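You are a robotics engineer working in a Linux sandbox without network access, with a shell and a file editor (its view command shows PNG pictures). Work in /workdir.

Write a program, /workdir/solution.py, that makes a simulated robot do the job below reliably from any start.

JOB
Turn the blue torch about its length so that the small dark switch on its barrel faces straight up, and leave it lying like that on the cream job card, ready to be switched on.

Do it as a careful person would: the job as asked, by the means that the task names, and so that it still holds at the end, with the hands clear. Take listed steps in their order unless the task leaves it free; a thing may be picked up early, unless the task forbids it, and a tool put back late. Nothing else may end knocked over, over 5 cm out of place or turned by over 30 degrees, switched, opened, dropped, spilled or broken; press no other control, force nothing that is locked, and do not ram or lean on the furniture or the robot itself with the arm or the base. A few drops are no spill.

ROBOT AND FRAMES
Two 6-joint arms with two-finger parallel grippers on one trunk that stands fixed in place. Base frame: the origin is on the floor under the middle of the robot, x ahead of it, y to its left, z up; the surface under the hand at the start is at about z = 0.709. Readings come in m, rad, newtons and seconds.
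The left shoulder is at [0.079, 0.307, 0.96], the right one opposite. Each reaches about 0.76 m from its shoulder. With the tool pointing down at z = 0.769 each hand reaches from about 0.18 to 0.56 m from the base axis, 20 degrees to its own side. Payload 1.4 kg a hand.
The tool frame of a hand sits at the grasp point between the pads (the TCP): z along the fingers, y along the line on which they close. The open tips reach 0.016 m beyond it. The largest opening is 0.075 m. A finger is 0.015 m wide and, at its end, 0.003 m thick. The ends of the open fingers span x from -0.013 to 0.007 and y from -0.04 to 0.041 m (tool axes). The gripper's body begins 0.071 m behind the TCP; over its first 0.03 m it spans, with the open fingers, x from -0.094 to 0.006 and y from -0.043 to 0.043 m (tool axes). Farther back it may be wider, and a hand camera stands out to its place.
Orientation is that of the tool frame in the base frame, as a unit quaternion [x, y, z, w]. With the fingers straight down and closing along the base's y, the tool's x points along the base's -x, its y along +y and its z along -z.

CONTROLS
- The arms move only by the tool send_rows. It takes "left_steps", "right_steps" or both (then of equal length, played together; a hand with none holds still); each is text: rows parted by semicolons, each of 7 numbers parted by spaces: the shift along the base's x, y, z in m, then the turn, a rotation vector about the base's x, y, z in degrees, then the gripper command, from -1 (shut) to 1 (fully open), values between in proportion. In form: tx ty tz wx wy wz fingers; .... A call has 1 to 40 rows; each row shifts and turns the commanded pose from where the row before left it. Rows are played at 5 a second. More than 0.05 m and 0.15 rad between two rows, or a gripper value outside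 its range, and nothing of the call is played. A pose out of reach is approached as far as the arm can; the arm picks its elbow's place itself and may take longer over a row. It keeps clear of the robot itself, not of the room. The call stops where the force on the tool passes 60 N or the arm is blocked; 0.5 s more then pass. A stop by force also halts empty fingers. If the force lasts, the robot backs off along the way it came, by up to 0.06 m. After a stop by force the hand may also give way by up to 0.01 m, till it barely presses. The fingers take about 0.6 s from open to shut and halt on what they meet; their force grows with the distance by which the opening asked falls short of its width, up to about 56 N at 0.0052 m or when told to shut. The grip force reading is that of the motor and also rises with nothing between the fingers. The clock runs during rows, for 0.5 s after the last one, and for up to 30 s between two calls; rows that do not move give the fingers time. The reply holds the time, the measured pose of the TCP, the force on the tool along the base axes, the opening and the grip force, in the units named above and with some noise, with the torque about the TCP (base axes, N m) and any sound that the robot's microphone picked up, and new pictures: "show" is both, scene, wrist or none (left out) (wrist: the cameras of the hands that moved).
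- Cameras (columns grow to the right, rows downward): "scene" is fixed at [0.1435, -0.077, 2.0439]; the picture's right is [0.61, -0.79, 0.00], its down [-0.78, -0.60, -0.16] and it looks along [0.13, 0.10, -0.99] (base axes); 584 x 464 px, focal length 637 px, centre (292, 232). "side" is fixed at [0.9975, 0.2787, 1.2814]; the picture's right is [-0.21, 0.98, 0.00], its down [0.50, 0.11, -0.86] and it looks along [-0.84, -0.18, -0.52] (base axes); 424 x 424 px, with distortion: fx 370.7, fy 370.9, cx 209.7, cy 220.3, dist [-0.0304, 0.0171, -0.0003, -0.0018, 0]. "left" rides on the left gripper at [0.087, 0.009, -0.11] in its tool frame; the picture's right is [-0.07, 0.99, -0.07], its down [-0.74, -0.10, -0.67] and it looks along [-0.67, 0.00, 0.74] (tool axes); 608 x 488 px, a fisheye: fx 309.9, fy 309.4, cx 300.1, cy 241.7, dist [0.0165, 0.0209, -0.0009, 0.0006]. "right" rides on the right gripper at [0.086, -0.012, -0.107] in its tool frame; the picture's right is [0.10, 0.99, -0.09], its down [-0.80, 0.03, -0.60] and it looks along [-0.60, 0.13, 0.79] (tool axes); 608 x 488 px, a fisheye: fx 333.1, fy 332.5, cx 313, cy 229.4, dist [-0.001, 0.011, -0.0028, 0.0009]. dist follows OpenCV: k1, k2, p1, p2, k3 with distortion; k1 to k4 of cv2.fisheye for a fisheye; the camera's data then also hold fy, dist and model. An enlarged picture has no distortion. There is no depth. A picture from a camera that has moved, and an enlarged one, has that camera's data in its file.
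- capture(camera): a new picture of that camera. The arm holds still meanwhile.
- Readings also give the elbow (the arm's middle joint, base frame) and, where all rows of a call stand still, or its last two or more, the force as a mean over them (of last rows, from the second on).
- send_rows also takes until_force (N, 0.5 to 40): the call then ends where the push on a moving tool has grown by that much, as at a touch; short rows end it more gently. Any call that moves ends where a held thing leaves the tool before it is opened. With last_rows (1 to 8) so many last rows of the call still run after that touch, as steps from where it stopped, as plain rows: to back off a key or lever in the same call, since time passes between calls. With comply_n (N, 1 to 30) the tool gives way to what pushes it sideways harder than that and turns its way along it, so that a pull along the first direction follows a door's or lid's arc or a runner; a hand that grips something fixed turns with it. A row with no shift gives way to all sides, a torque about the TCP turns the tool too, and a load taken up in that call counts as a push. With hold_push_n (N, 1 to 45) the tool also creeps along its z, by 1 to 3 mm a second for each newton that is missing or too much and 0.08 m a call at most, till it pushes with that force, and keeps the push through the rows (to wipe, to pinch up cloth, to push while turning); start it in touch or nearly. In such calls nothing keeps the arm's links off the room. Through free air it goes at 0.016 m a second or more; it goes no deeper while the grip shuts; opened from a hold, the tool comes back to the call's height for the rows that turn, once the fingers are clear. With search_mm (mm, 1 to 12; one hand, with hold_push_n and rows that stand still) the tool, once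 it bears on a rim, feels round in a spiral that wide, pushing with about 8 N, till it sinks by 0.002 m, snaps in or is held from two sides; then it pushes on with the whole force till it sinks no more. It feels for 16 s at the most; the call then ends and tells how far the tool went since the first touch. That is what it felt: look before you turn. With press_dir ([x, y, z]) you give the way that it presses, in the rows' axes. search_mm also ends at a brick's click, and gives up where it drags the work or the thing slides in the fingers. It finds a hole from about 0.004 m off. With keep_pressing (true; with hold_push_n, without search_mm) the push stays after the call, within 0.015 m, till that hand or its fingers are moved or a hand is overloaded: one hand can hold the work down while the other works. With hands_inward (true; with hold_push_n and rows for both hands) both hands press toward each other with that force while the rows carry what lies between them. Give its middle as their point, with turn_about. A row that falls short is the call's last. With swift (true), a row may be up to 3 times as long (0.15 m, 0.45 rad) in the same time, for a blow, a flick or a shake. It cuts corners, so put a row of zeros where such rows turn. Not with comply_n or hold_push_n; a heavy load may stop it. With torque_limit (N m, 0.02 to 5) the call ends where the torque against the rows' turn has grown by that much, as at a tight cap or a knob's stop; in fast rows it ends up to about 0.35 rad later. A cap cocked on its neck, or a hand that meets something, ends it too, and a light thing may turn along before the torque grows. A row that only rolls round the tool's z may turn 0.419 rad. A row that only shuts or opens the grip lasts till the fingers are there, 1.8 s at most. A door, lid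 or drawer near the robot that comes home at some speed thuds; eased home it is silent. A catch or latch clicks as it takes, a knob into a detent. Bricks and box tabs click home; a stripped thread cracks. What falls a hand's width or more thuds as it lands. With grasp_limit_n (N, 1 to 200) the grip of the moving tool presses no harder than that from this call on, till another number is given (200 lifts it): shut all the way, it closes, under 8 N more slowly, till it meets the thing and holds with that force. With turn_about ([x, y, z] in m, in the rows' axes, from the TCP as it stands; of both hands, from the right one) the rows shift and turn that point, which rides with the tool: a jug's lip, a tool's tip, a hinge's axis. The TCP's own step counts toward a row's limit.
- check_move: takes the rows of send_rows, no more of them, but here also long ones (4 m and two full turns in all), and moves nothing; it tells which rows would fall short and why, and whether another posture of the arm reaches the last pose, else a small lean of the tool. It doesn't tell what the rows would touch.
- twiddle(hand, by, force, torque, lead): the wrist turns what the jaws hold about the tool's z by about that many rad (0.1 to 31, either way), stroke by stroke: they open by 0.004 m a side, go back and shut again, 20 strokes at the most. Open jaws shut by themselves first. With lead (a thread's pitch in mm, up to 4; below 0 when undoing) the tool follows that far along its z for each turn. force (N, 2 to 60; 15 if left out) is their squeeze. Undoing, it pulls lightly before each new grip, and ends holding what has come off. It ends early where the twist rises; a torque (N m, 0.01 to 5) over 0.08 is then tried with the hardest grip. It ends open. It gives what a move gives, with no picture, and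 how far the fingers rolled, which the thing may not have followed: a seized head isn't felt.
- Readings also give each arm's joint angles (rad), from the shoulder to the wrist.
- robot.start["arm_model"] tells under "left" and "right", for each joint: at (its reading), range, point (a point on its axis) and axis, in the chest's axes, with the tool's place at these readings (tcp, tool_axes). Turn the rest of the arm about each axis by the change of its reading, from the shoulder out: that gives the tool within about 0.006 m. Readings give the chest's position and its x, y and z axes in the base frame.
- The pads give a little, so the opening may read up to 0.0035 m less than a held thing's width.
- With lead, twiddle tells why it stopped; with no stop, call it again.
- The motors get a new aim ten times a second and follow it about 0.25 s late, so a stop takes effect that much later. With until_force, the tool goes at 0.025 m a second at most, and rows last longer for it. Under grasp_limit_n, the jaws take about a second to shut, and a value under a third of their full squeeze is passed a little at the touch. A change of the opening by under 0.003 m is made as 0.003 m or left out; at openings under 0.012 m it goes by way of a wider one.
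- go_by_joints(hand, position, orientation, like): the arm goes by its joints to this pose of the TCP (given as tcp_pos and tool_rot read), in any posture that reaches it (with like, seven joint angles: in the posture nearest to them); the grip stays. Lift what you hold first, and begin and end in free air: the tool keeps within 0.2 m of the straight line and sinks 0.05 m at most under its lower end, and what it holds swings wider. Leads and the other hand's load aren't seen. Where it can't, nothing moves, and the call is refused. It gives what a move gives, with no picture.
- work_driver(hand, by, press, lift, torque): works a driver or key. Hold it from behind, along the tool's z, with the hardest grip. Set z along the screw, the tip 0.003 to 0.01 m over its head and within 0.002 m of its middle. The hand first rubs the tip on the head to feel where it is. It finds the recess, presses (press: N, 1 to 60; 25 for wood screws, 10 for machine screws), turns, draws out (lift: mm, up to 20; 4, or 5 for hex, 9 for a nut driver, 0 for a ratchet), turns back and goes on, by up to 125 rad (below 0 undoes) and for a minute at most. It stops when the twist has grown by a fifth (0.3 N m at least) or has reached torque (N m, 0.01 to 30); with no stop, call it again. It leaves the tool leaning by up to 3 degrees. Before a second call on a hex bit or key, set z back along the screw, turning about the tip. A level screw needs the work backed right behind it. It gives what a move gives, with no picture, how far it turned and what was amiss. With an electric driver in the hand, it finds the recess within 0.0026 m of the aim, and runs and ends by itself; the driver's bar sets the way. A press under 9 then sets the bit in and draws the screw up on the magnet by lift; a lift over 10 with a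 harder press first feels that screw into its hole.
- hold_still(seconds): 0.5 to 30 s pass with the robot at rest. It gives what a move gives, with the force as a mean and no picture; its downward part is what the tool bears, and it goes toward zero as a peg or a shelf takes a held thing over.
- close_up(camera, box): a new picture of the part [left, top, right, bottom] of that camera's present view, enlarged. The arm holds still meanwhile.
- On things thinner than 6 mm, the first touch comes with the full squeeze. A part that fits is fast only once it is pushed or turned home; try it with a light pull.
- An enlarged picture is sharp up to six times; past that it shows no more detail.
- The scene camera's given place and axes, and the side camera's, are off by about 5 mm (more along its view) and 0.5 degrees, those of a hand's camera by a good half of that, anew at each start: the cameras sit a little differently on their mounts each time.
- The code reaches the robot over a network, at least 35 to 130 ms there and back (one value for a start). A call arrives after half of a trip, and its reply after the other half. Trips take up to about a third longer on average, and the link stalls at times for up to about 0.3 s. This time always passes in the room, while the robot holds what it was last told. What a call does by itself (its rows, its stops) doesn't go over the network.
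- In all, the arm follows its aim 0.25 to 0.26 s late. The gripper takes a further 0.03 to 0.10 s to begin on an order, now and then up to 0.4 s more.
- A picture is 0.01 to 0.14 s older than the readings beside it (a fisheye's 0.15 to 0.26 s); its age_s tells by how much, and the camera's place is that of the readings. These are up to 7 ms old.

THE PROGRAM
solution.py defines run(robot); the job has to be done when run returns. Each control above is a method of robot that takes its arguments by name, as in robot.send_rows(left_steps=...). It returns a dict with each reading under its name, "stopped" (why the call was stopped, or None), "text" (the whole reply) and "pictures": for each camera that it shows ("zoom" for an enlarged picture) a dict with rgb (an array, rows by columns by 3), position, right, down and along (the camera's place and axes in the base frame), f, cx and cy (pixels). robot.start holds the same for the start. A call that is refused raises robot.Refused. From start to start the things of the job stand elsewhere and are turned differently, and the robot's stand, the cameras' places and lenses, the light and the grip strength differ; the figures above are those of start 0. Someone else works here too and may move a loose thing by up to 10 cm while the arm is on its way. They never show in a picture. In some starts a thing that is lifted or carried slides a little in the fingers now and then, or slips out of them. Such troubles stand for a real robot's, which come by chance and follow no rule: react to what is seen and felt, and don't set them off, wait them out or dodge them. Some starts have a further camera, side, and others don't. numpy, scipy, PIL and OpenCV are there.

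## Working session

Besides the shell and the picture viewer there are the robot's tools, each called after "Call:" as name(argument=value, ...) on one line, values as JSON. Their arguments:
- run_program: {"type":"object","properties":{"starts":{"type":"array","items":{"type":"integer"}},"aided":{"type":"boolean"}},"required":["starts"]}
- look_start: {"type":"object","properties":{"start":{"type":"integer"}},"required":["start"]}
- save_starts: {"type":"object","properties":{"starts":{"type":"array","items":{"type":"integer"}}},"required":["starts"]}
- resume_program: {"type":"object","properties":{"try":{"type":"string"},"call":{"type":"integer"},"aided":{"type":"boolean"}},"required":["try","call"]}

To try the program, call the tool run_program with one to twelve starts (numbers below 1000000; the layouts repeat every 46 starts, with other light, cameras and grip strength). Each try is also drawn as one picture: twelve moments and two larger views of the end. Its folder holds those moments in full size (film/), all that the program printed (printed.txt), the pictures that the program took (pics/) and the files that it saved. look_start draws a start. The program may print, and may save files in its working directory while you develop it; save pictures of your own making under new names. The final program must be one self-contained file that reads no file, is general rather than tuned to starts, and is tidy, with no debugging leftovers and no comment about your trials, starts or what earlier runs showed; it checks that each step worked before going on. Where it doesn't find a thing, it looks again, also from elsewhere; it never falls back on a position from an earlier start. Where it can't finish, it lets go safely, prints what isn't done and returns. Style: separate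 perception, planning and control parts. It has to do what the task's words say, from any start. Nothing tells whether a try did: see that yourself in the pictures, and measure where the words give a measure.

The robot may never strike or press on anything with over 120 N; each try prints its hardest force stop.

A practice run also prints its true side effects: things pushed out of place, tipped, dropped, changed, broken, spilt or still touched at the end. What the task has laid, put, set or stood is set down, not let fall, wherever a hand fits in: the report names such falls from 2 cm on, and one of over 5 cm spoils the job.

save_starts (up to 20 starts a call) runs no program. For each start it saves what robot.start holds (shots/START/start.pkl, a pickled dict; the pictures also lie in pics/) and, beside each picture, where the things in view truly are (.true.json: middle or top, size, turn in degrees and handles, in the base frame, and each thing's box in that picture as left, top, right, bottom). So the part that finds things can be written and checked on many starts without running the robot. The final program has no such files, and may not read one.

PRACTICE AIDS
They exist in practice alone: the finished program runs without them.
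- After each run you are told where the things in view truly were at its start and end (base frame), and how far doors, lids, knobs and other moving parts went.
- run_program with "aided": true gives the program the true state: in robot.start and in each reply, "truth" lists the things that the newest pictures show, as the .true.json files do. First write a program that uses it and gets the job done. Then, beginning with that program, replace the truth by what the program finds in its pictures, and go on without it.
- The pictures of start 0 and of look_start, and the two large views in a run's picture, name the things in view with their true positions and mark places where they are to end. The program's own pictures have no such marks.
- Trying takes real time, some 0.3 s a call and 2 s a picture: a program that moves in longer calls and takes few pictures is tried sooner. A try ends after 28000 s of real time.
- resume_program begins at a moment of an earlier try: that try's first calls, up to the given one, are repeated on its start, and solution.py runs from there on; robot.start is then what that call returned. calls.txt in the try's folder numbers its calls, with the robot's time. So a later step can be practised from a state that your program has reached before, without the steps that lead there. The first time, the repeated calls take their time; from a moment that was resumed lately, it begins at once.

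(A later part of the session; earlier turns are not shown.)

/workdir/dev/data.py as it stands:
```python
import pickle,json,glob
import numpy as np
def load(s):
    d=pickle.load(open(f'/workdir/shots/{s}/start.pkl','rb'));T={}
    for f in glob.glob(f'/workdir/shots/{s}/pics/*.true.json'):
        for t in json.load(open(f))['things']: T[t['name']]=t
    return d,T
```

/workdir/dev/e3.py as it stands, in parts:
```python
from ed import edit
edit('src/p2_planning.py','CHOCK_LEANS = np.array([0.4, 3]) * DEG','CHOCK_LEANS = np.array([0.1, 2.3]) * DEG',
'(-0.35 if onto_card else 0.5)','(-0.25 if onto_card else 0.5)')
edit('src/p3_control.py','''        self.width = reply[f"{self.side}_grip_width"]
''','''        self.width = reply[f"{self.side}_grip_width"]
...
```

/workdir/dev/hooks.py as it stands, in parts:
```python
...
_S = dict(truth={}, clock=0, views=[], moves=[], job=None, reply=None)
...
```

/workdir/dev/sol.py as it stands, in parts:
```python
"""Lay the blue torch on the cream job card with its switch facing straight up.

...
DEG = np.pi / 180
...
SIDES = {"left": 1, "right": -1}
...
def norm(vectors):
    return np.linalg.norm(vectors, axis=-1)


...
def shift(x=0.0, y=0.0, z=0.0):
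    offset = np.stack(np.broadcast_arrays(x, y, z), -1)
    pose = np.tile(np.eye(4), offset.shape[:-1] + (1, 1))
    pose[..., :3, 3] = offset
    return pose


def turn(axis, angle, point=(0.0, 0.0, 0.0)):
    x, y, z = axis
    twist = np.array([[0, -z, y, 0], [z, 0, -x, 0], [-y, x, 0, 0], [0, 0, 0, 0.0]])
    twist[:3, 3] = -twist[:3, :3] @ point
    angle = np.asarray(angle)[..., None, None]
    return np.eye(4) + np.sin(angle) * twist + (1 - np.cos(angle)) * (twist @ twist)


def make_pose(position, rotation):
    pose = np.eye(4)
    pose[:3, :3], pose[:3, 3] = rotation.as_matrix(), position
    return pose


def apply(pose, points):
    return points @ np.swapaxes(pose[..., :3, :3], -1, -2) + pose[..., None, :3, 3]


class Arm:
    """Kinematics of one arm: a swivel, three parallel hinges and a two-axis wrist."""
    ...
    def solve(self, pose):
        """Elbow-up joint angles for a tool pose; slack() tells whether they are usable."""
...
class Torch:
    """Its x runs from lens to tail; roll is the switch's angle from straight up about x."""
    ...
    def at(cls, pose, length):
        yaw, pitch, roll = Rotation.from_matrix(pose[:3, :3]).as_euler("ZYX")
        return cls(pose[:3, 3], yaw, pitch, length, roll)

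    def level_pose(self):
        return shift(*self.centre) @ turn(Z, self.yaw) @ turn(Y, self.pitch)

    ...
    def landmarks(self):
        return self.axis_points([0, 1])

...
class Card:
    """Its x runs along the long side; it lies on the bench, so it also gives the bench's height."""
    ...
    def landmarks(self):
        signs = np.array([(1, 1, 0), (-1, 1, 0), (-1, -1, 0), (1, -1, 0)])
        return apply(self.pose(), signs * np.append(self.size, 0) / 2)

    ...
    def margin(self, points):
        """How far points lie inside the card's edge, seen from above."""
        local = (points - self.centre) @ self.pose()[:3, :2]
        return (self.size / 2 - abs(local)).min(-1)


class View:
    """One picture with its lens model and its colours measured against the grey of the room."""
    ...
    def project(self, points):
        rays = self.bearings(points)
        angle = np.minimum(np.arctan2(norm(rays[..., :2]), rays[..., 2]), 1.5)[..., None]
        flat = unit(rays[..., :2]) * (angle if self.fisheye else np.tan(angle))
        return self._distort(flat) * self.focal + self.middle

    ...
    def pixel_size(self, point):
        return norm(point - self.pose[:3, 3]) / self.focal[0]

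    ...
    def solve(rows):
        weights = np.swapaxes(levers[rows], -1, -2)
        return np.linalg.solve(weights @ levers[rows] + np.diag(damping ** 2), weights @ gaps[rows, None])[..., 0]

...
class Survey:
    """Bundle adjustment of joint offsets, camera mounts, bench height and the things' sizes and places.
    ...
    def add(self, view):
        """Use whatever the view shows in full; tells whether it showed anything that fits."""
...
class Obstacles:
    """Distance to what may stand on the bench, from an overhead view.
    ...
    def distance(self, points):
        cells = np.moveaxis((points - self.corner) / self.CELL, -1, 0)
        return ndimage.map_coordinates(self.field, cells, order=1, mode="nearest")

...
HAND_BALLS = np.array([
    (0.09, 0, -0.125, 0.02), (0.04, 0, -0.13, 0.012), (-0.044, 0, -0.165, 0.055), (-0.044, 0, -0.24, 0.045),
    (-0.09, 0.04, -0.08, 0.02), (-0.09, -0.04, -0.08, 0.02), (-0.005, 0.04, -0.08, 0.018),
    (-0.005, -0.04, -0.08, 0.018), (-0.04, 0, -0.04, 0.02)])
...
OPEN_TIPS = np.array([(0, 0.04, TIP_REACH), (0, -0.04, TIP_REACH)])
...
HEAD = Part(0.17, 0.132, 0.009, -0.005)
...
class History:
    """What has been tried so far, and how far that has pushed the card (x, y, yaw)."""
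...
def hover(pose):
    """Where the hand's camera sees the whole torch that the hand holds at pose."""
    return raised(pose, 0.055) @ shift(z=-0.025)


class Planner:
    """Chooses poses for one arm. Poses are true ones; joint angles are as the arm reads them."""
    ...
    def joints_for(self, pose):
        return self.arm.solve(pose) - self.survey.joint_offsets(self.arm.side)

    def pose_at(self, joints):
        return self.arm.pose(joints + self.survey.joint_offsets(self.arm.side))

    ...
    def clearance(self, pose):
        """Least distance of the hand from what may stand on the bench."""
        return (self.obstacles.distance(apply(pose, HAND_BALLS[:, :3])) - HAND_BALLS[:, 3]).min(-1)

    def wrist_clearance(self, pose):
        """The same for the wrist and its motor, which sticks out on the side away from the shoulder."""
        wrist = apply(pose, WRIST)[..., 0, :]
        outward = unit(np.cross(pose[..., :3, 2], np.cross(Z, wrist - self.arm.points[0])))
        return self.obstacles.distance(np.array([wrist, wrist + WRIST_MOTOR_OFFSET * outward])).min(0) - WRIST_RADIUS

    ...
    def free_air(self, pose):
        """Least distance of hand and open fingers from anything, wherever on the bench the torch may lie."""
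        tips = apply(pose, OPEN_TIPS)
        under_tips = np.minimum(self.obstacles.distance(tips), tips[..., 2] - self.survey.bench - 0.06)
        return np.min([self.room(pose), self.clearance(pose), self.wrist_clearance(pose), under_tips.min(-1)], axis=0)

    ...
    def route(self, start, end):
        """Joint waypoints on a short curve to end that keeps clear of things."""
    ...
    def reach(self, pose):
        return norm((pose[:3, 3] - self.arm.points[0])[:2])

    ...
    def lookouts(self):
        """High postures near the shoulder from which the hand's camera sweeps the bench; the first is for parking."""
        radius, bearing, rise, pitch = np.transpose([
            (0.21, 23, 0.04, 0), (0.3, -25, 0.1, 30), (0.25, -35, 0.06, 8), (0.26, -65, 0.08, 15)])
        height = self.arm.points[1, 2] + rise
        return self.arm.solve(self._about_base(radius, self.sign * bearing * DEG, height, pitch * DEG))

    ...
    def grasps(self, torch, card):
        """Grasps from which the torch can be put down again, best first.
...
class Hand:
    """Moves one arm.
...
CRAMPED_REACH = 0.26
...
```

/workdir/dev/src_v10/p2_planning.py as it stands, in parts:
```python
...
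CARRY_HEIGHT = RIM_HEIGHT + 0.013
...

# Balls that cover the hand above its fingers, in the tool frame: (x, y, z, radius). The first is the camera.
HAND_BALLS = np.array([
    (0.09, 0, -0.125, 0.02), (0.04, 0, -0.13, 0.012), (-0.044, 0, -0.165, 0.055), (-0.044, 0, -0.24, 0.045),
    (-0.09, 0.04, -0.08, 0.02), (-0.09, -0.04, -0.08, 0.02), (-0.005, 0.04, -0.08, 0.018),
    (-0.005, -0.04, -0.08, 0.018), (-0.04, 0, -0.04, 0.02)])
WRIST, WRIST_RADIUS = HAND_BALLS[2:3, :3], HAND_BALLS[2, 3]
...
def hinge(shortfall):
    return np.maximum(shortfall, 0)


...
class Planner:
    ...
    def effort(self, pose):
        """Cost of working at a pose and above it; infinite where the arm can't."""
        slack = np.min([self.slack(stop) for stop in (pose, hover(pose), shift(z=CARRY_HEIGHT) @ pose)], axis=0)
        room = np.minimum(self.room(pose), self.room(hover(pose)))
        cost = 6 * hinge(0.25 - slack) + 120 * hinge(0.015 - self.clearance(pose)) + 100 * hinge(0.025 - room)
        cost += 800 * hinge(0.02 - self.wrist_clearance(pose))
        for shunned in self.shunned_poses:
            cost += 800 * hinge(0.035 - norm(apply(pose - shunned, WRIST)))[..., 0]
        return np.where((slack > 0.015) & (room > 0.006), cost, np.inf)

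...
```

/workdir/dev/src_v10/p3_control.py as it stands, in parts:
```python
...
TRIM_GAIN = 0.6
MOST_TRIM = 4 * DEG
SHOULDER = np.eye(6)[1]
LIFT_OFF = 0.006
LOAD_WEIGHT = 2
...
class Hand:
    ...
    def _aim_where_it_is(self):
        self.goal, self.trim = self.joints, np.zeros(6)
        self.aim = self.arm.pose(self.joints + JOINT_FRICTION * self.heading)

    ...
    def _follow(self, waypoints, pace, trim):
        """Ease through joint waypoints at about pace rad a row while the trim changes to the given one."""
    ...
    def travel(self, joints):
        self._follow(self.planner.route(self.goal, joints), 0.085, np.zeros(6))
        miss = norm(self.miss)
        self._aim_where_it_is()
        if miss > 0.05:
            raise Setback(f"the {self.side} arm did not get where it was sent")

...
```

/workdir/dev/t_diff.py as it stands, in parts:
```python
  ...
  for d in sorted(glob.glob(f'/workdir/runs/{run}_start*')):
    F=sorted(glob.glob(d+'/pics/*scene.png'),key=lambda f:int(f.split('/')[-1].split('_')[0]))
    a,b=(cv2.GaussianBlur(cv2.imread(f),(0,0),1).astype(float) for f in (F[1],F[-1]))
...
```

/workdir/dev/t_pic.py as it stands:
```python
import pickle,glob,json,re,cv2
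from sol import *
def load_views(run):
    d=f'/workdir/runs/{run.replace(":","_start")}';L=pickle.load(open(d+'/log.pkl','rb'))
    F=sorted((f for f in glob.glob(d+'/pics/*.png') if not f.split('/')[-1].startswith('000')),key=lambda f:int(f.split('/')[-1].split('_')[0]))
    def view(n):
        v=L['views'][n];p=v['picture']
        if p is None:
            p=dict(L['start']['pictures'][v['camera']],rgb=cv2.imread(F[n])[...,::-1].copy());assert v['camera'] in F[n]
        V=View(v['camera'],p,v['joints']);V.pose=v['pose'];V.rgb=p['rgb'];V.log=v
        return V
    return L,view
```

View /workdir/dev/m87.png

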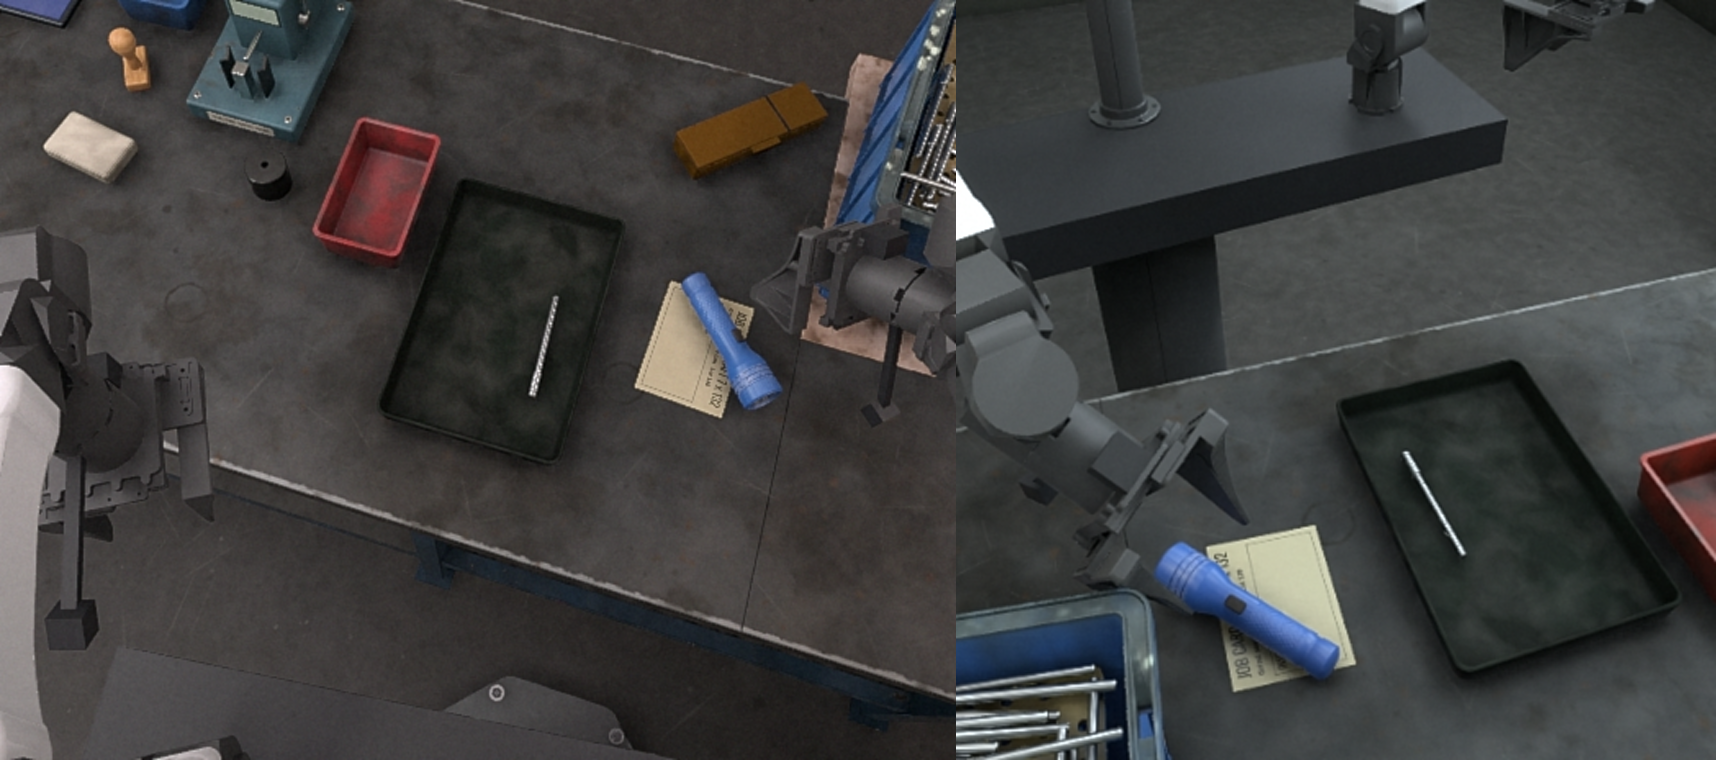

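```bash
cd /workdir/dev && md5sum ../solution.py && cat > t_87.py <<'E'
import json,cv2,pickle
from sol import *
from data import load
np.set_printoptions(precision=3,suppress=True,linewidth=160)
def V(f):
    J=json.load(open(f+'.json'));im=cv2.imread(f+'.png');return View(f.split('_')[-1],dict(J,rgb=im[...,::-1].copy())),im
card=Card(np.array([0.602,-0.062,0.723]),170*DEG,np.array([.148,.105]))
to=Torch(np.array([0.612,-0.093,0.746]),33*DEG,3*DEG,.166,-18*DEG)
v0,im0=V('/workdir/runs/041_start87/pics/300_scene');v1,_=V('/workdir/runs/041_start87/pics/305_scene')
pose=make_pose([0.6267,-0.1266,0.8509],Rotation.from_quat([-0.221,0.862,0.261,0.373]))
for v in (v0,v1):
    ob=Obstacles(v,card,to);print(ob.distance(apply(pose,HAND_BALLS[:,:3]))-HAND_BALLS[:,3])
ob=Obstacles(v0,card,to)
out=[]
for n in ('305_scene','306_side'):
    v,im=V('/workdir/runs/042_start87/pics/'+n);k=700/im.shape[0];im=cv2.resize(im,None,fx=k,fy=k,interpolation=cv2.INTER_CUBIC)
    for b in HAND_BALLS:
        c=apply(pose,b[None,:3])[0];cv2.circle(im,tuple(np.int32(v.project(c)*k)),int(b[3]/v.pixel_size(c)*k),(0,255,255),1)
    for c in apply(pose,OPEN_TIPS): cv2.circle(im,tuple(np.int32(v.project(c)*k)),3,(0,0,255),-1)
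    out.append(im)
H=(ob.field==0).sum(2)-1;im=cv2.applyColorMap(np.uint8(H/27*255),cv2.COLORMAP_VIRIDIS);im=cv2.resize(im,None,fx=7,fy=7,interpolation=0)
px=lambda P:np.int32((P-ob.corner)[:,1::-1]/ob.CELL*7)
cv2.polylines(im,[px(card.landmarks())],True,(255,255,255))
for b,p in zip(HAND_BALLS,px(apply(pose,HAND_BALLS[:,:3]))):cv2.circle(im,tuple(p),int(b[3]/ob.CELL*7),(0,0,255),1)
out=[out[0][:,400:],out[1][:,:500],im[::-1,::-1][:,200:]]
cv2.imwrite('m87.png',np.hstack(out))
print(apply(pose,HAND_BALLS[:,:3]))
E
python t_87.py; sed -n 1,60p t_w3.py | cut -c1-220
```

```text
b007512a510c5d8eeaa25ae81eb4bb80  ../solution.py
[ 0.103  0.113  0.037  0.052  0.066 -0.009  0.095  0.03   0.045]
[ 0.103  0.117  0.047  0.052  0.072 -0.004  0.106  0.045  0.051]
[[ 0.505 -0.22   0.856]
 [ 0.533 -0.214  0.897]
 [ 0.567 -0.22   0.981]
 [ 0.527 -0.266  1.025]
 [ 0.618 -0.128  0.977]
 [ 0.664 -0.19   0.955]
 [ 0.565 -0.144  0.913]
 [ 0.611 -0.206  0.89 ]
 [ 0.631 -0.144  0.905]]
from t_pic import *
from multiprocessing import Pool
np.set_printoptions(precision=3,suppress=True)
def one(run):
    L,view=load_views(run);S=L['start'];arms={s:Arm(S,s) for s in SIDES}
    n=next(i for i,v in enumerate(L['views']) if v['by']=='hover_over_torch');v=L['views'][n]
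    k=max(i for i,u in enumerate(L['views'][:n]) if u['camera']=='scene' and u['by']=='look_around' and (i==0 or L['views'][i-1]['by']!='look_around'))
    O=Obstacles(view(k),Card(**v['card']),Torch(**v['torch']));res={}
    for m in L['moves']:
        T=m['pose'];w=apply(T,WRIST)[0];o=unit(np.cross(T[:3,2],np.cross(Z,w-arms[m['side']].points[0])))
        d=O.distance(np.array([w+.07*o,w]));kind='travel' if 'travel' in m['by'] else 'work'
        res.setdefault(kind,[]).append(d)
    txt=open(f'/workdir/runs/{run.replace(":","_start")}/printed.txt').read()
    W=np.array(res['work']);return W[:,0].min(),f"{run} work {W.min(0)} last {W[-3]} travel {np.min(res['travel'],0)} {'LEANT' if 'leant' in txt else ''}"
runs=[r.split('/')[-1].replace('_start',':') for p in ('028','029','030','031','035','036','037','039') for r in sorted(glob.glob(f'/workdir/runs/{p}_*'))]+['025:11']
def safe(r):
    try: return one(r)
    except Exception as e: return 9,f'{r} {e!r}'
with Pool(2) as P: R=sorted(P.map(safe,runs))
for d,s in R[:26]: print(s)
print(len(R),[s for d,s in R if d==9])
```

View /workdir/dev/m87.png

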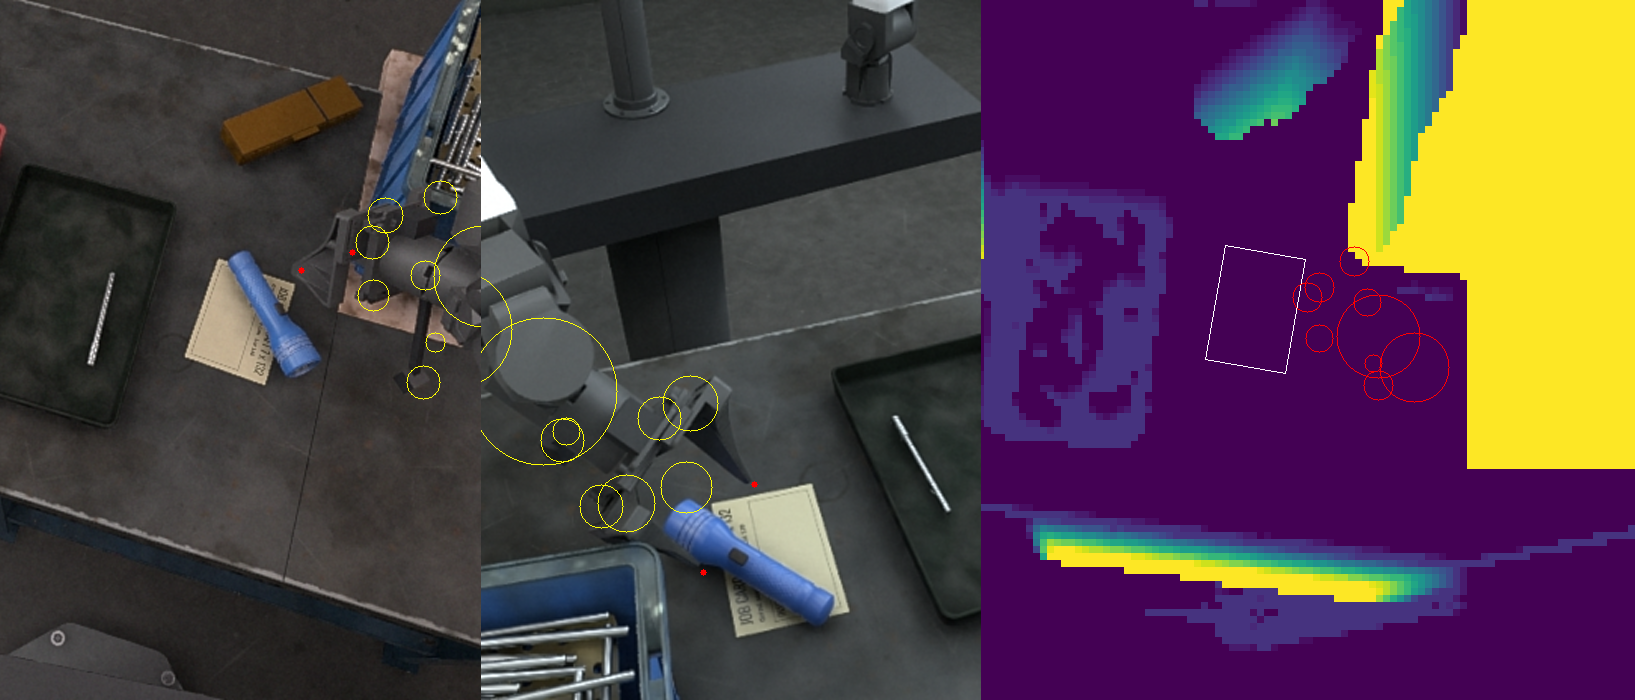

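Call:
save_starts(starts=[36,37,38,39,40,41,42,43,44,45,87])

```text
shots/36: start.pkl, pics/000_scene.true.json, pics/000_right.true.json, pics/000_left.true.json, pics/000_side.true.json
shots/37: start.pkl, pics/000_scene.true.json, pics/000_right.true.json, pics/000_left.true.json, pics/000_side.true.json
shots/38: start.pkl, pics/000_scene.true.json, pics/000_right.true.json, pics/000_left.true.json, pics/000_side.true.json
shots/39: start.pkl, pics/000_scene.true.json, pics/000_right.true.json, pics/000_left.true.json, pics/000_side.true.json
shots/40: start.pkl, pics/000_scene.true.json, pics/000_right.true.json, pics/000_left.true.json, pics/000_side.true.json
shots/41: start.pkl, pics/000_scene.true.json, pics/000_right.true.json, pics/000_left.true.json, pics/000_side.true.json
shots/42: start.pkl, pics/000_scene.true.json, pics/000_right.true.json, pics/000_left.true.json, pics/000_side.true.json
shots/43: start.pkl, pics/000_scene.true.json, pics/000_right.true.json, pics/000_left.true.json, pics/000_side.true.json
shots/44: start.pkl, pics/000_scene.true.json, pics/000_right.true.json, pics/000_left.true.json, pics/000_side.true.json
shots/45: start.pkl, pics/000_scene.true.json, pics/000_right.true.json, pics/000_left.true.json, pics/000_side.true.json
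shots/87: start.pkl, pics/000_scene.true.json, pics/000_right.true.json, pics/000_left.true.json, pics/000_side.true.json
```

```bash
cd /workdir/dev && cat > t_87b.py <<'E'
import json,cv2,pickle
from sol import *
from data import load
np.set_printoptions(precision=3,suppress=True,linewidth=200)
def V(f):
    J=json.load(open(f+'.json'));im=cv2.imread(f+'.png');return View(f.split('_')[-1],dict(J,rgb=im[...,::-1].copy())),im
d,T=load(87)
card=Card(np.array([0.602,-0.062,0.723]),170*DEG,np.array([.148,.105]))
to=Torch(np.array([0.612,-0.093,0.746]),33*DEG,3*DEG,.166,-18*DEG)
ob=Obstacles(V('/workdir/runs/041_start87/pics/300_scene')[0],card,to)
arms={h:Arm(d,h) for h in SIDES};sv=Survey(arms);sv.values['bench'][0]=.723
H=History();H.rests_in_a_row=1
P=Planner(arms['right'],sv,H);P.obstacles=ob
mount=np.linalg.solve(make_pose(d['right_tcp_pos'],Rotation.from_quat(d['right_tool_rot'])),View('right',d['pictures']['right']).pose)
if __name__=='__main__':
  for n in (198,204,292,298,308,313,368,373):
    h=V(f'/workdir/runs/041_start87/pics/{n}_right')[0].pose@np.linalg.inv(mount)
    print(n,h[:3,3],P.joints_for(h),'clear %.3f wrist %.3f'%(P.clearance(h),P.wrist_clearance(h)))
  h=V(f'/workdir/runs/041_start87/pics/308_right')[0].pose@np.linalg.inv(mount)
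  for k in range(3):
    r=P.pose_at(P.route(P.lookouts()[0],P.joints_for(h)));print(np.int32(P.clearance(r)*1e3));print(np.int32(P.free_air(r)*1e3))
  print(r[-10:,:3,3])
E
python t_87b.py
```

```text
198 [ 0.568 -0.052  0.808] [0.509 1.053 0.952 0.831 2.005 1.442] clear 0.102 wrist 0.150
204 [ 0.591 -0.051  0.772] [0.476 1.203 0.806 0.803 1.953 1.404] clear 0.070 wrist 0.129
292 [ 0.597 -0.096  0.758] [ 0.34   1.426  0.385  0.987  1.43  -0.229] clear 0.062 wrist 0.047
298 [ 0.582 -0.103  0.84 ] [ 0.334  1.201  0.511  1.086  1.422 -0.227] clear 0.063 wrist 0.064
308 [ 0.605 -0.126  0.806] [ 0.168  0.988  1.208  0.327  1.039 -0.12 ] clear -0.004 wrist -0.014
313 [ 0.614 -0.111  0.769] [ 0.196  1.115  1.108  0.305  1.061 -0.097] clear 0.004 wrist -0.024
368 [ 0.598 -0.094  0.737] [ 0.336  1.041  1.391  0.001  1.417 -0.188] clear 0.028 wrist 0.062
373 [ 0.583 -0.102  0.806] [ 0.33   0.83   1.487  0.115  1.413 -0.19 ] clear 0.067 wrist 0.073
[60 57 55 55 56 55 54 52 52 51 51 47 38 30 27 30 31 31 34 39 45 43 -3 -3]
[ 27  29  31  34  37  40  41  42  40  37  33  27  24  23  26  30  31  31  34  39  33  34  -3 -14]
[58 52 44 36 30 24 21 22 25 30 35 38 42 47 51 55 59 59 41 24 12  7  1 -3]
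[ 21  18  17  16  16  16  17  20  24  30  35  38  42  47  51  55  59  58  41  24  12   7   1 -14]
[55 52 44 37 31 26 24 25 28 34 40 42 43 47 51 55 59 63 61 59 47 18  0 -3]
[ 21  18  17  17  16  17  19  23  28  34  40  42  43  47  51  55  59  63  58  50  40  18   0 -14]
[[ 0.561 -0.167  1.071]
 [ 0.572 -0.155  1.057]
 [ 0.582 -0.145  1.039]
 [ 0.592 -0.136  1.018]
 [ 0.6   -0.129  0.992]
 [ 0.606 -0.124  0.962]
 [ 0.611 -0.121  0.928]
 [ 0.612 -0.12   0.891]
 [ 0.611 -0.122  0.85 ]
 [ 0.605 -0.126  0.806]]
```

```bash
cd /workdir/dev && nproc && cat > t_plan2.py <<'E'
import sys,time,glob,json
from sol import *
from data import load
from multiprocessing import Pool
def parked(s):
    for d in sorted(glob.glob(f'/workdir/runs/*_start{s}'))[::-1]:
        F=sorted(glob.glob(d+'/pics/*scene.png'),key=lambda f:int(f.split('/')[-1].split('_')[0]))
        if len(F)>1 and F[0].endswith('000_scene.png'):
            return View('scene',dict(json.load(open(F[1][:-3]+'json')),rgb=cv2.imread(F[1])[...,::-1].copy()))
def one(s):
    d,T=load(s);t=T['torch'];c=T['job card'];rng=np.random.default_rng(s)
    arms={h:Arm(d,h) for h in SIDES};sv=Survey(arms);sv.values['bench'][0]=c['centre'][2];L=t['size'][0]/1.012
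    card=Card(np.array(c['centre']),c['yaw']*DEG,np.array(c['size'][:2]))
    to=Torch(np.array(t['centre'])-[0,0,.002],(t['yaw']+180)*DEG,3*DEG,L,(18-t['tilt'])*DEG)
    ob=Obstacles(parked(s),card,to);line_=f'{s:2d} '
    hist=History();PP={h:Planner(arms[h],sv,hist) for h in SIDES};cal={min(PP,key=lambda h:PP[h].reach(card.pose()))};nch=0
    if min(P.reach(card.pose()) for P in PP.values())<CRAMPED_REACH: cal=set(SIDES)
    for P in PP.values():P.obstacles=ob
    gaps=[];last=None
    for k in range(16):
        B=[]
        for h,P in PP.items():
            on=k and card.margin(to.centre)>0
            if on and h not in cal: continue
            gs=P.grasps(to,card)
            if gs:B.append((gs[0].cost+4*(h not in cal)+(h!=last),h,P,gs[0]))
        if not B: line_+=' NONE';break
        _,h,P,G_=min(B);last=h;cal.add(h);g=G_.pose;hold=turn(X,-to.roll)@g;pl=G_.onward;e=Torch.at(pl.pose,L);G=to.level_pose()@g;H_=pl.pose@hold
        S=np.array([G,hover(G),H_,hover(H_)]);gaps.append([P.clearance(S).min(),P.wrist_clearance(S).min()])
        line_+=(h[0].upper()+'-+'[int(pl.edge>0)] if pl.edge else h[0])+('H' if G_.part is HEAD else '')+('u' if pl.edge and G_.lean==0 else '')+f'{G_.cost:.0f} '
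        hist.rests_in_a_row=1
        to=e
        if pl.edge:
            nch+=1;hist.chocks[h,pl.edge]+=1
            to=replace(e,roll=rng.choice([-18,18])*DEG,pitch=3*DEG)
            if nch==8:break
    gaps=np.array(gaps)*1e3
    return f'first {gaps[0].min():4.0f} hand {gaps[1:,0].min():4.0f} wrist {gaps[1:,1].min():4.0f} | '+line_
if __name__=='__main__':
    with Pool(4) as p:R=p.map(one,[int(a) for a in sys.argv[1:]] or [*range(46),87],1)
    print('\n'.join(R))
E
time python t_plan2.py > a.txt; cat a.txt
```

```text
2
first   19 hand   38 wrist   70 |  0 r27 R+4 R+4 R-4 R-4 R-4 R-4 R+5 R+5 
first   18 hand   29 wrist   29 |  1 r50 r38 r26 R+3 R+4 R-4 R-4 R-4 R-4 R+4 R+4 
first   30 hand   47 wrist   73 |  2 r27 R+3 R+3 R-3 R-3 R-4 R-4 R+4 R+4 
first   51 hand   27 wrist   64 |  3 r27 R+3 R+3 R+4 R+4 R-4 R-3 R-4 R-4 
first   28 hand   38 wrist   13 |  4 r27 R-3 R+4 R+3 R+3 R-4 R+5 R-4 R+5 
first   22 hand   30 wrist   29 |  5 l27 L+4 L+4 L+4 L+5 L+5 L+5 L+6 L+6 
first   13 hand   52 wrist   99 |  6 r28 R-3 R-4 R+4 R+u11 R+4 R+u12 R-4 R-4 
first   28 hand   51 wrist   51 |  7 r26 R-3 R-3 R+3 R+3 R+4 R+4 R-4 R-4 
first   51 hand   22 wrist   10 |  8 r27 R+4 R+4 R+4 R+4 R+4 R+5 R+5 R+5 
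first   41 hand   33 wrist   21 |  9 r26 R+3 R+4 R-4 R-4 R-4 R-4 R+4 R+4 
first   31 hand   55 wrist   36 | 10 r26 R-4 R-4 R+4 R+4 R+4 R+4 R-4 R-4 
first   29 hand   24 wrist   23 | 11 r27 R+3 R+3 R-3 R-u11 R-3 R-u11 R+u12 R+4 
first   20 hand    8 wrist   20 | 12 r27 R+6 R+5 R+u13 R+5 R+6 R+u14 R+u14 R+u14 
first   -1 hand   39 wrist   22 | 13 l34 R-4 R-4 R+4 R+u12 R+u12 R+5 R+u13 R-u13 
first   -3 hand   27 wrist   99 | 14 lH44 R+5 R+5 R+5 R+6 R+6 R+6 R+7 R+7 
first   41 hand   53 wrist  120 | 15 r26 R+3 R+4 R-4 R-u11 R-u12 R-4 R+4 R+4 
first   41 hand   36 wrist   73 | 16 r27 R+4 R+4 R+4 R+5 R+6 R+5 R+6 R+6 
first   19 hand   34 wrist   -3 | 17 r27 R+4 R+4 R+4 R-4 R-6 R-4 R-5 R-5 
first   23 hand   42 wrist    2 | 18 r28 R+3 R+3 R+4 R-4 R-4 R-4 R-4 R-5 
first   33 hand   53 wrist   38 | 19 r27 R-4 R-4 R-4 R-4 R-5 R-5 R-5 R-6 
first    8 hand   24 wrist   86 | 20 lH42 L+4 L+4 L+5 L+5 L+5 L+6 L+6 L+6 
first   21 hand   38 wrist   16 | 21 r26 R-4 R-4 R-4 R-5 R-5 R-5 R+5 R+5 
first   -6 hand   54 wrist   27 | 22 r31 R+3 R+3 R+4 R+4 R+4 R+5 R+5 R+5 
first   18 hand   26 wrist   90 | 23 r28 R-4 R-4 R-4 R-4 R-5 R-5 R-5 R-6 
first   28 hand   37 wrist   25 | 24 r26 R+3 R+3 R+4 R+4 R+4 R+5 R+5 R+5 
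first   39 hand   21 wrist   25 | 25 r29 R+6 R+6 R+8 R+7 R+8 R+9 R+9 R+8 
first   16 hand   30 wrist   49 | 26 r51 r39 r27 R-4 R-4 R-4 R-5 R-5 R-5 R-6 R-6 
first   26 hand   47 wrist   47 | 27 r27 R+3 R+4 R+4 R+5 R+5 R+5 R+6 R-5 
first   36 hand   22 wrist   63 | 28 l27 L+4 L+4 L+4 L+5 R-4 R-3 R-4 R-4 
first   27 hand   56 wrist  100 | 29 r26 R-4 R-4 R-4 R-4 R-5 R-5 R-5 R-6 
first   20 hand    3 wrist   72 | 30 lH41 L-7 L-u13 L-u14 L-5 L-u15 L-u15 L-u16 L-6 
first   32 hand   19 wrist   74 | 31 r28 R-3 R-4 R-4 R+4 R+4 R+9 R+9 R+5 
first   25 hand   48 wrist   79 | 32 r26 R-4 R-4 R+5 R+4 R+4 R+4 R+5 R-5 
first   19 hand    4 wrist   25 | 33 r28 R+4 R+4 R+u13 R+u13 R-4 R-u13 R-u15 R-5 
first   51 hand   33 wrist   10 | 34 r27 R+3 R+3 R-4 R-3 R-3 R-4 R+4 R+4 
first   25 hand   -4 wrist   56 | 35 r27 R-4 R+8 R+4 R+u12 R-5 R-4 R-5 R+9 
first   29 hand   17 wrist   -7 | 36 r27 R-3 R-3 R+3 R+3 R+3 R+4 R+8 R+8 
first   16 hand   51 wrist   61 | 37 r27 R+4 R+4 R-4 R-4 R-4 R-u12 R+u12 R+4 
first   18 hand   29 wrist   20 | 38 l50 l39 l27 L+3 L+4 L+4 L+4 L+5 L+5 L+5 L+5 
first   52 hand   57 wrist   75 | 39 l27 L+3 L+4 L+4 L+4 L+5 L+5 L+5 L+6 
first   25 hand   42 wrist   31 | 40 r27 R-3 R-4 R+4 R+4 R+4 R+4 R-4 R-4 
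first   22 hand   -2 wrist   16 | 41 lH41 L+7 L+4 R-4 R-4 R-4 R-4 R-4 R-5 
first   11 hand   47 wrist  107 | 42 r31 R+3 R+4 R+4 R+4 R+4 R+5 R-5 R-u12 
first   18 hand   46 wrist   22 | 43 r26 R-3 R-4 R+4 R+3 R+4 R+4 R+4 R-4 
first   24 hand   15 wrist    6 | 44 r26 R-3 R-4 R+4 R+4 R+4 R+4 R-5 R-4 
first   48 hand   45 wrist   32 | 45 r27 R-3 R-3 R-3 R+4 R+3 R+4 R+4 R+4 
first   23 hand    4 wrist   22 | 87 lH41 L+7 R-3 R-4 R-4 R-4 R-5 R-5 R-5 
real	3m10.766s
user	6m16.153s
sys	0m0.834s
```

```bash
cd /workdir/dev && cat > t_miss.py <<'E'
import glob,pickle
from sol import *
R=[]
for f in sorted(glob.glob('/workdir/runs/03[0-9]_*/log.pkl')+glob.glob('/workdir/runs/04*/log.pkl')):
    try:L=pickle.load(open(f,'rb'))
    except Exception: continue
    arms={s:Arm(L['start'],s) for s in SIDES} if 'arm_model' in L['start'] else None
    if not arms: continue
    for m in L['moves']:
        if 'travel' in m['by']:
            a=arms[m['side']];R.append((norm((a.pose(m['aims'][-1])-a.pose(m['q1']))[:3,3]),f.split('/')[3],m['clock'],m['by'][-1],m['F']))
R.sort(reverse=True);d=np.array([r[0] for r in R]);print(len(d),np.percentile(d,[50,90,99,100]).round(4))
for r in R[:12]:print('%.3f'%r[0],*r[1:])
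E
python t_miss.py
```

```text
1379 [0.0044 0.009  0.0143 0.0484]
0.048 031_start68 1642.8 hover_over_torch [3.2, 3.0, -1.5]
0.035 033_start21 1477.6 hover_over_torch [0.2, 0.4, -1.7]
0.020 034_start33 1990.6 hover_over_torch [6.2, 3.2, 1.2]
0.020 030_start33 911.9 hover_over_torch [-0.6, 0.5, 1.8]
0.019 030_start60 102.5 hover_over_torch [0.6, -0.5, 1.4]
0.017 035_start106 668.9 hover_over_torch [-2.4, 0.2, 1.0]
0.017 031_start33 1521.9 hover_over_torch [-2.0, -0.3, 1.1]
0.017 034_start33 2502.6 hover_over_torch [1.6, 0.8, 2.3]
0.015 034_start33 1905.5 hover_over_torch [2.6, 1.4, -2.3]
0.015 036_start66 375.0 hover_over_torch [2.6, -0.1, 1.6]
0.015 031_start33 752.4 hover_over_torch [-0.4, 1.4, 1.8]
0.015 033_start60 98.8 hover_over_torch [6.7, -3.5, 1.2]
```

```bash
cd /workdir/dev && cat > t_87c.py <<'E'
from t_87b import *
v,im=V('/workdir/runs/042_start87/pics/307_right');v.pose=mount
k=2;im=cv2.resize(cv2.convertScaleAbs(im,alpha=1.7),None,fx=k,fy=k,interpolation=cv2.INTER_CUBIC)
for z,col in ((-0.06,(0,255,0)),(-0.071,(0,255,255))):
  for y in (-.08,-.07,-.06,-.04,.04,.06,.07,.08):
    P_=np.array([(x,y,z) for x in np.linspace(0.0,-0.09,10)])
    for p in v.project(P_): cv2.circle(im,tuple(np.int32(p*k)),2,col,-1)
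    if z==-.06: cv2.putText(im,str(int(y*1e3)),tuple(np.int32(v.project(P_[0])*k)),0,.45,col)
for p in v.project(OPEN_TIPS): cv2.circle(im,tuple(np.int32(p*k)),3,(0,0,255),-1)
cv2.imwrite('m87.png',im[400:,200:])
E
python t_87c.py
```

```text
(no output)
```

View /workdir/dev/m87.png

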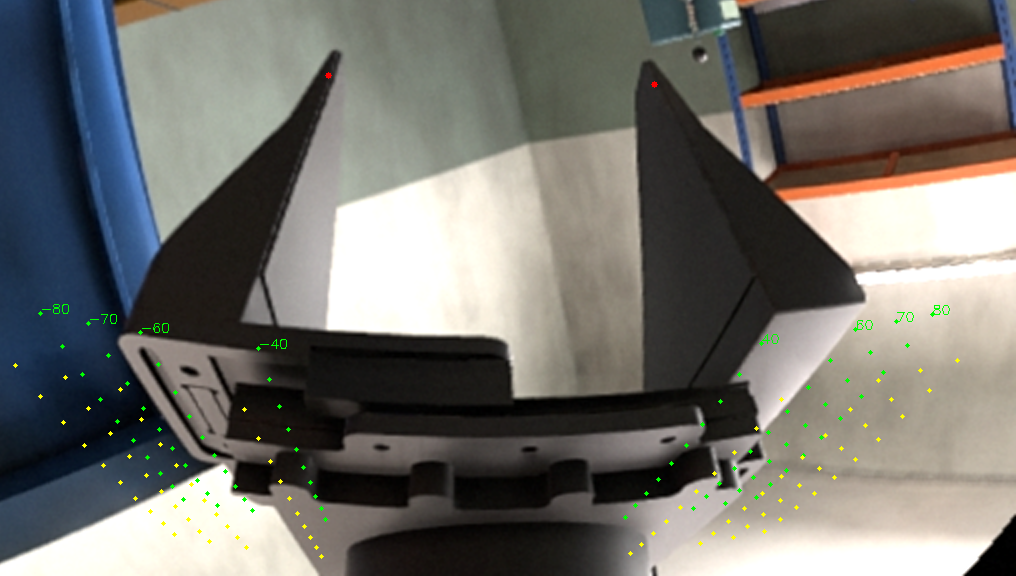

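```bash
cd /workdir/dev && cat ed.py && python - <<'E'
def edit(f,a,b):
    p='/workdir/src/'+f;s=open(p).read();assert s.count(a)==1,(f,a,s.count(a));open(p,'w').write(s.replace(a,b))
edit('p2_planning.py','''    (-0.09, 0.04, -0.08, 0.02), (-0.09, -0.04, -0.08, 0.02), (-0.005, 0.04, -0.08, 0.018),
    (-0.005, -0.04, -0.08, 0.018), (-0.04, 0, -0.04, 0.02)])''','''    (-0.085, 0.045, -0.07, 0.023), (-0.085, -0.045, -0.07, 0.023), (-0.01, 0.045, -0.07, 0.023),
    (-0.01, -0.045, -0.07, 0.023), (-0.04, 0, -0.04, 0.02)])''')
edit('p2_planning.py','# Balls that cover the hand above its fingers,','# Balls that cover the hand above its fingertips,')
edit('p2_planning.py','''        slack = np.min([self.slack(stop) for stop in (pose, hover(pose), shift(z=CARRY_HEIGHT) @ pose)], axis=0)
        room = np.minimum(self.room(pose), self.room(hover(pose)))
        cost = 6 * hinge(0.25 - slack) + 120 * hinge(0.015 - self.clearance(pose)) + 100 * hinge(0.025 - room)
        cost += 800 * hinge(0.02 - self.wrist_clearance(pose))
''','''        stops = np.array([pose, hover(pose)])
        slack = np.minimum(self.slack(stops).min(0), self.slack(shift(z=CARRY_HEIGHT) @ pose))
        room, (low_gap, high_gap) = self.room(stops).min(0), self.clearance(stops)
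        cost = 6 * hinge(0.25 - slack) + 120 * hinge(0.015 - low_gap) + 100 * hinge(0.025 - room)
        cost += 800 * hinge(0.02 - np.minimum(high_gap, self.wrist_clearance(stops).min(0)))
''')
edit('p3_control.py','''        self._follow(self.planner.route(self.goal, joints), 0.085, np.zeros(6))
        miss = norm(self.miss)
        self._aim_where_it_is()
        if miss > 0.05:
            raise''','''        """Go through free air; an arm that is held up backs out along the way it came."""
        route = self.planner.route(self.goal, joints)
        self._follow(route, 0.085, np.zeros(6))
        if held_up := norm(self.miss) > MOST_MISS:
            self.planner.shunned_poses.append(self.planner.pose_at(joints))
            self._follow(route[len(route) // 2:][::-1], 0.085, np.zeros(6))
        self._aim_where_it_is()
        if held_up:
            raise''')
edit('p3_control.py','MOST_TRIM = 4 * DEG\n','MOST_TRIM = 4 * DEG\nMOST_MISS = 0.03\n')
E
./build.sh; time python t_plan2.py > b.txt; cat b.txt
```

```text
def edit(p,*pairs):
    import glob
    p,=glob.glob('/workdir/'+p);s=open(p).read()
    for a,b in zip(pairs[::2],pairs[1::2]):
        assert s.count(a)==1,(p,a,s.count(a));s=s.replace(a,b)
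    open(p,'w').write(s)
first   19 hand   38 wrist   70 |  0 r27 R+4 R+4 R-4 R-4 R-4 R-4 R+5 R+5 
first   18 hand   24 wrist   29 |  1 r50 r38 r26 R+3 R+4 R-4 R-4 R-4 R-4 R+4 R+4 
first   30 hand   38 wrist   73 |  2 r27 R+3 R+3 R-3 R-3 R-4 R-4 R+4 R+4 
first   51 hand   19 wrist   64 |  3 r27 R+3 R+3 R+4 R+4 R-4 R-3 R-4 R-4 
first   28 hand   33 wrist   21 |  4 r27 R+3 R+3 R-3 R+4 R-4 R+5 R-4 R+5 
first   22 hand   30 wrist   29 |  5 l27 L+4 L+4 L+4 L+5 L+5 L+5 L+6 L+6 
first   13 hand   52 wrist   99 |  6 r28 R-3 R-4 R+4 R+u11 R+4 R+u12 R-4 R-4 
first   28 hand   51 wrist   51 |  7 r26 R-3 R-3 R+3 R+3 R+4 R+4 R-4 R-4 
first   41 hand   20 wrist   84 |  8 r28 R+3 R+3 R+4 R+4 R+4 R+5 R+5 R+5 
first   41 hand   32 wrist   21 |  9 r26 R+3 R+4 R-4 R-4 R-4 R-4 R+4 R+4 
first   31 hand   55 wrist   36 | 10 r26 R-4 R-4 R+4 R+4 R+4 R+4 R-4 R-4 
first   29 hand   24 wrist   23 | 11 r27 R+3 R+3 R-3 R-u11 R-3 R-u11 R-u12 R-u12 
first   20 hand    7 wrist   19 | 12 r27 R-6 R-4 R-4 R-5 R-5 R+4 R+4 R+4 
first   -1 hand   39 wrist   22 | 13 l34 R-4 R-4 R+4 R+u12 R+u12 R+5 R+u13 R-u13 
first   -3 hand   23 wrist   99 | 14 lH44 R+5 R+5 R+5 R+6 R+6 R+6 R+7 R+7 
first   35 hand   51 wrist  120 | 15 r26 R+3 R+4 R-4 R-u11 R-u12 R-4 R+4 R+4 
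first   41 hand   36 wrist   73 | 16 r27 R+4 R+4 R+5 R+5 R+6 R+6 R+7 R+6 
first   19 hand   32 wrist   31 | 17 r27 R+4 R+4 R+4 R-4 R-u12 R-u12 R-5 R-5 
first   23 hand   42 wrist   27 | 18 r28 R+3 R+3 R+4 R-4 R-4 R-4 R-6 R-6 
first   33 hand   48 wrist   38 | 19 r27 R-4 R-4 R-4 R-4 R-5 R-5 R-5 R-6 
first    8 hand   11 wrist   88 | 20 lH42 L+4 L+4 L+5 L+5 L+6 L+6 L+6 L+7 
first   21 hand   38 wrist   20 | 21 r26 R-4 R-4 R-4 R-5 R-5 R-5 R+5 R+6 
first   -6 hand   54 wrist   27 | 22 r31 R+3 R+3 R+4 R+4 R+4 R+5 R+5 R+5 
first   18 hand   14 wrist   90 | 23 r28 R-4 R-4 R-4 R-4 R-5 R-5 R-5 R-6 
first   28 hand   35 wrist   25 | 24 r26 R+3 R+3 R+4 R+4 R+4 R+5 R+5 R+5 
first   27 hand   53 wrist   39 | 25 r29 R+7 R+7 R+u14 R+7 R+u15 R+u16 R+u16 R+8 
first   16 hand   26 wrist   49 | 26 r51 r39 r27 R-4 R-4 R-4 R-5 R-5 R-5 R-6 R-6 
first   26 hand   38 wrist   47 | 27 r27 R+3 R+4 R+4 R+5 R+5 R+5 R+6 R-5 
first   36 hand   22 wrist   63 | 28 l27 L+4 L+4 L+4 L+5 R-4 R-3 R-4 R-4 
first   27 hand   55 wrist  100 | 29 r26 R-4 R-4 R-4 R-4 R-5 R-5 R-5 R-6 
first   18 hand    3 wrist   72 | 30 lH41 L-7 L-u13 L-u14 L-5 L-u15 L-u15 L-u16 L-6 
first   32 hand   19 wrist   68 | 31 r28 R-3 R-4 R-4 R+4 R+4 R+9 R+6 R+6 
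first   25 hand   48 wrist   79 | 32 r26 R-4 R-4 R+5 R+4 R+4 R+4 R+5 R-5 
first   19 hand    4 wrist   25 | 33 r28 R+4 R+4 R+u13 R+u13 R-4 R-u13 R-u24 R-5 
first   51 hand   34 wrist   27 | 34 r27 R+3 R+3 R-4 R-3 R-4 R-4 R+4 R+4 
first   25 hand   -4 wrist   56 | 35 r27 R-4 R+8 R+4 R+u12 R-5 R-4 R-5 R+9 
first   29 hand   52 wrist   58 | 36 r27 R-3 R-3 R+3 R+3 R+3 R+4 R-u12 R-4 
first   16 hand   51 wrist   61 | 37 r27 R+4 R+4 R-4 R-4 R-4 R-u12 R+u12 R+4 
first   18 hand   25 wrist   20 | 38 l50 l39 l27 L+3 L+4 L+4 L+4 L+5 L+5 L+5 L+5 
first   52 hand   51 wrist   75 | 39 l27 L+3 L+4 L+4 L+4 L+5 L+5 L+5 L+6 
first   25 hand   38 wrist   31 | 40 r27 R-3 R-4 R+4 R+4 R+4 R+4 R-4 R-4 
first   20 hand   -2 wrist   32 | 41 lH41 L+7 L+4 R-4 R-6 R-u11 R-7 R-4 R-5 
first   11 hand   37 wrist  107 | 42 r31 R+3 R+4 R+4 R+4 R+4 R+5 R-5 R-u12 
first   18 hand   39 wrist   22 | 43 r26 R-3 R-4 R+4 R+3 R+4 R+4 R+4 R-4 
first   24 hand   15 wrist   20 | 44 r26 R-3 R-4 R+4 R+4 R+4 R+4 R-5 R-4 
first   48 hand   45 wrist   32 | 45 r27 R-3 R-3 R-3 R+4 R+3 R+4 R+4 R+4 
first   19 hand    4 wrist   31 | 87 lH41 L+7 R-3 R-11 R-4 R-11 R-11 R-5 R-12 
real	3m17.994s
user	6m30.232s
sys	0m0.841s
```

```bash
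cd /workdir/dev && python - <<'E'
from ed import edit
edit('src/p2_planning.py',"cost += 800 * hinge(0.035 - norm(apply(pose - shunned, WRIST)))[..., 0]","cost += 800 * hinge(0.035 - norm(apply(stops - shunned, WRIST)).min(0))[..., 0]")
E
cp hooks.py hooks_b.py && cat >> hooks_b.py <<'E'
_tr=Hand.travel
def _travel(s,j):
    global MOST_MISS
    first=_sys._getframe(1).f_code.co_name=='hover_over_torch' and not _S.get('forced')
    if first: _S['forced']=True; MOST_MISS=0; print('FORCED back-out')
    try: _tr(s,j)
    finally: MOST_MISS=0.03
Hand.travel=_travel
E
./build.sh hooks_b; python t_plan2.py 87 17
```

```text
first   19 hand    4 wrist   31 | 87 lH41 L+7 R-3 R-11 R-4 R-11 R-11 R-5 R-12 
first   19 hand   32 wrist   31 | 17 r27 R+4 R+4 R+4 R-4 R-u12 R-u12 R-5 R-5 
```

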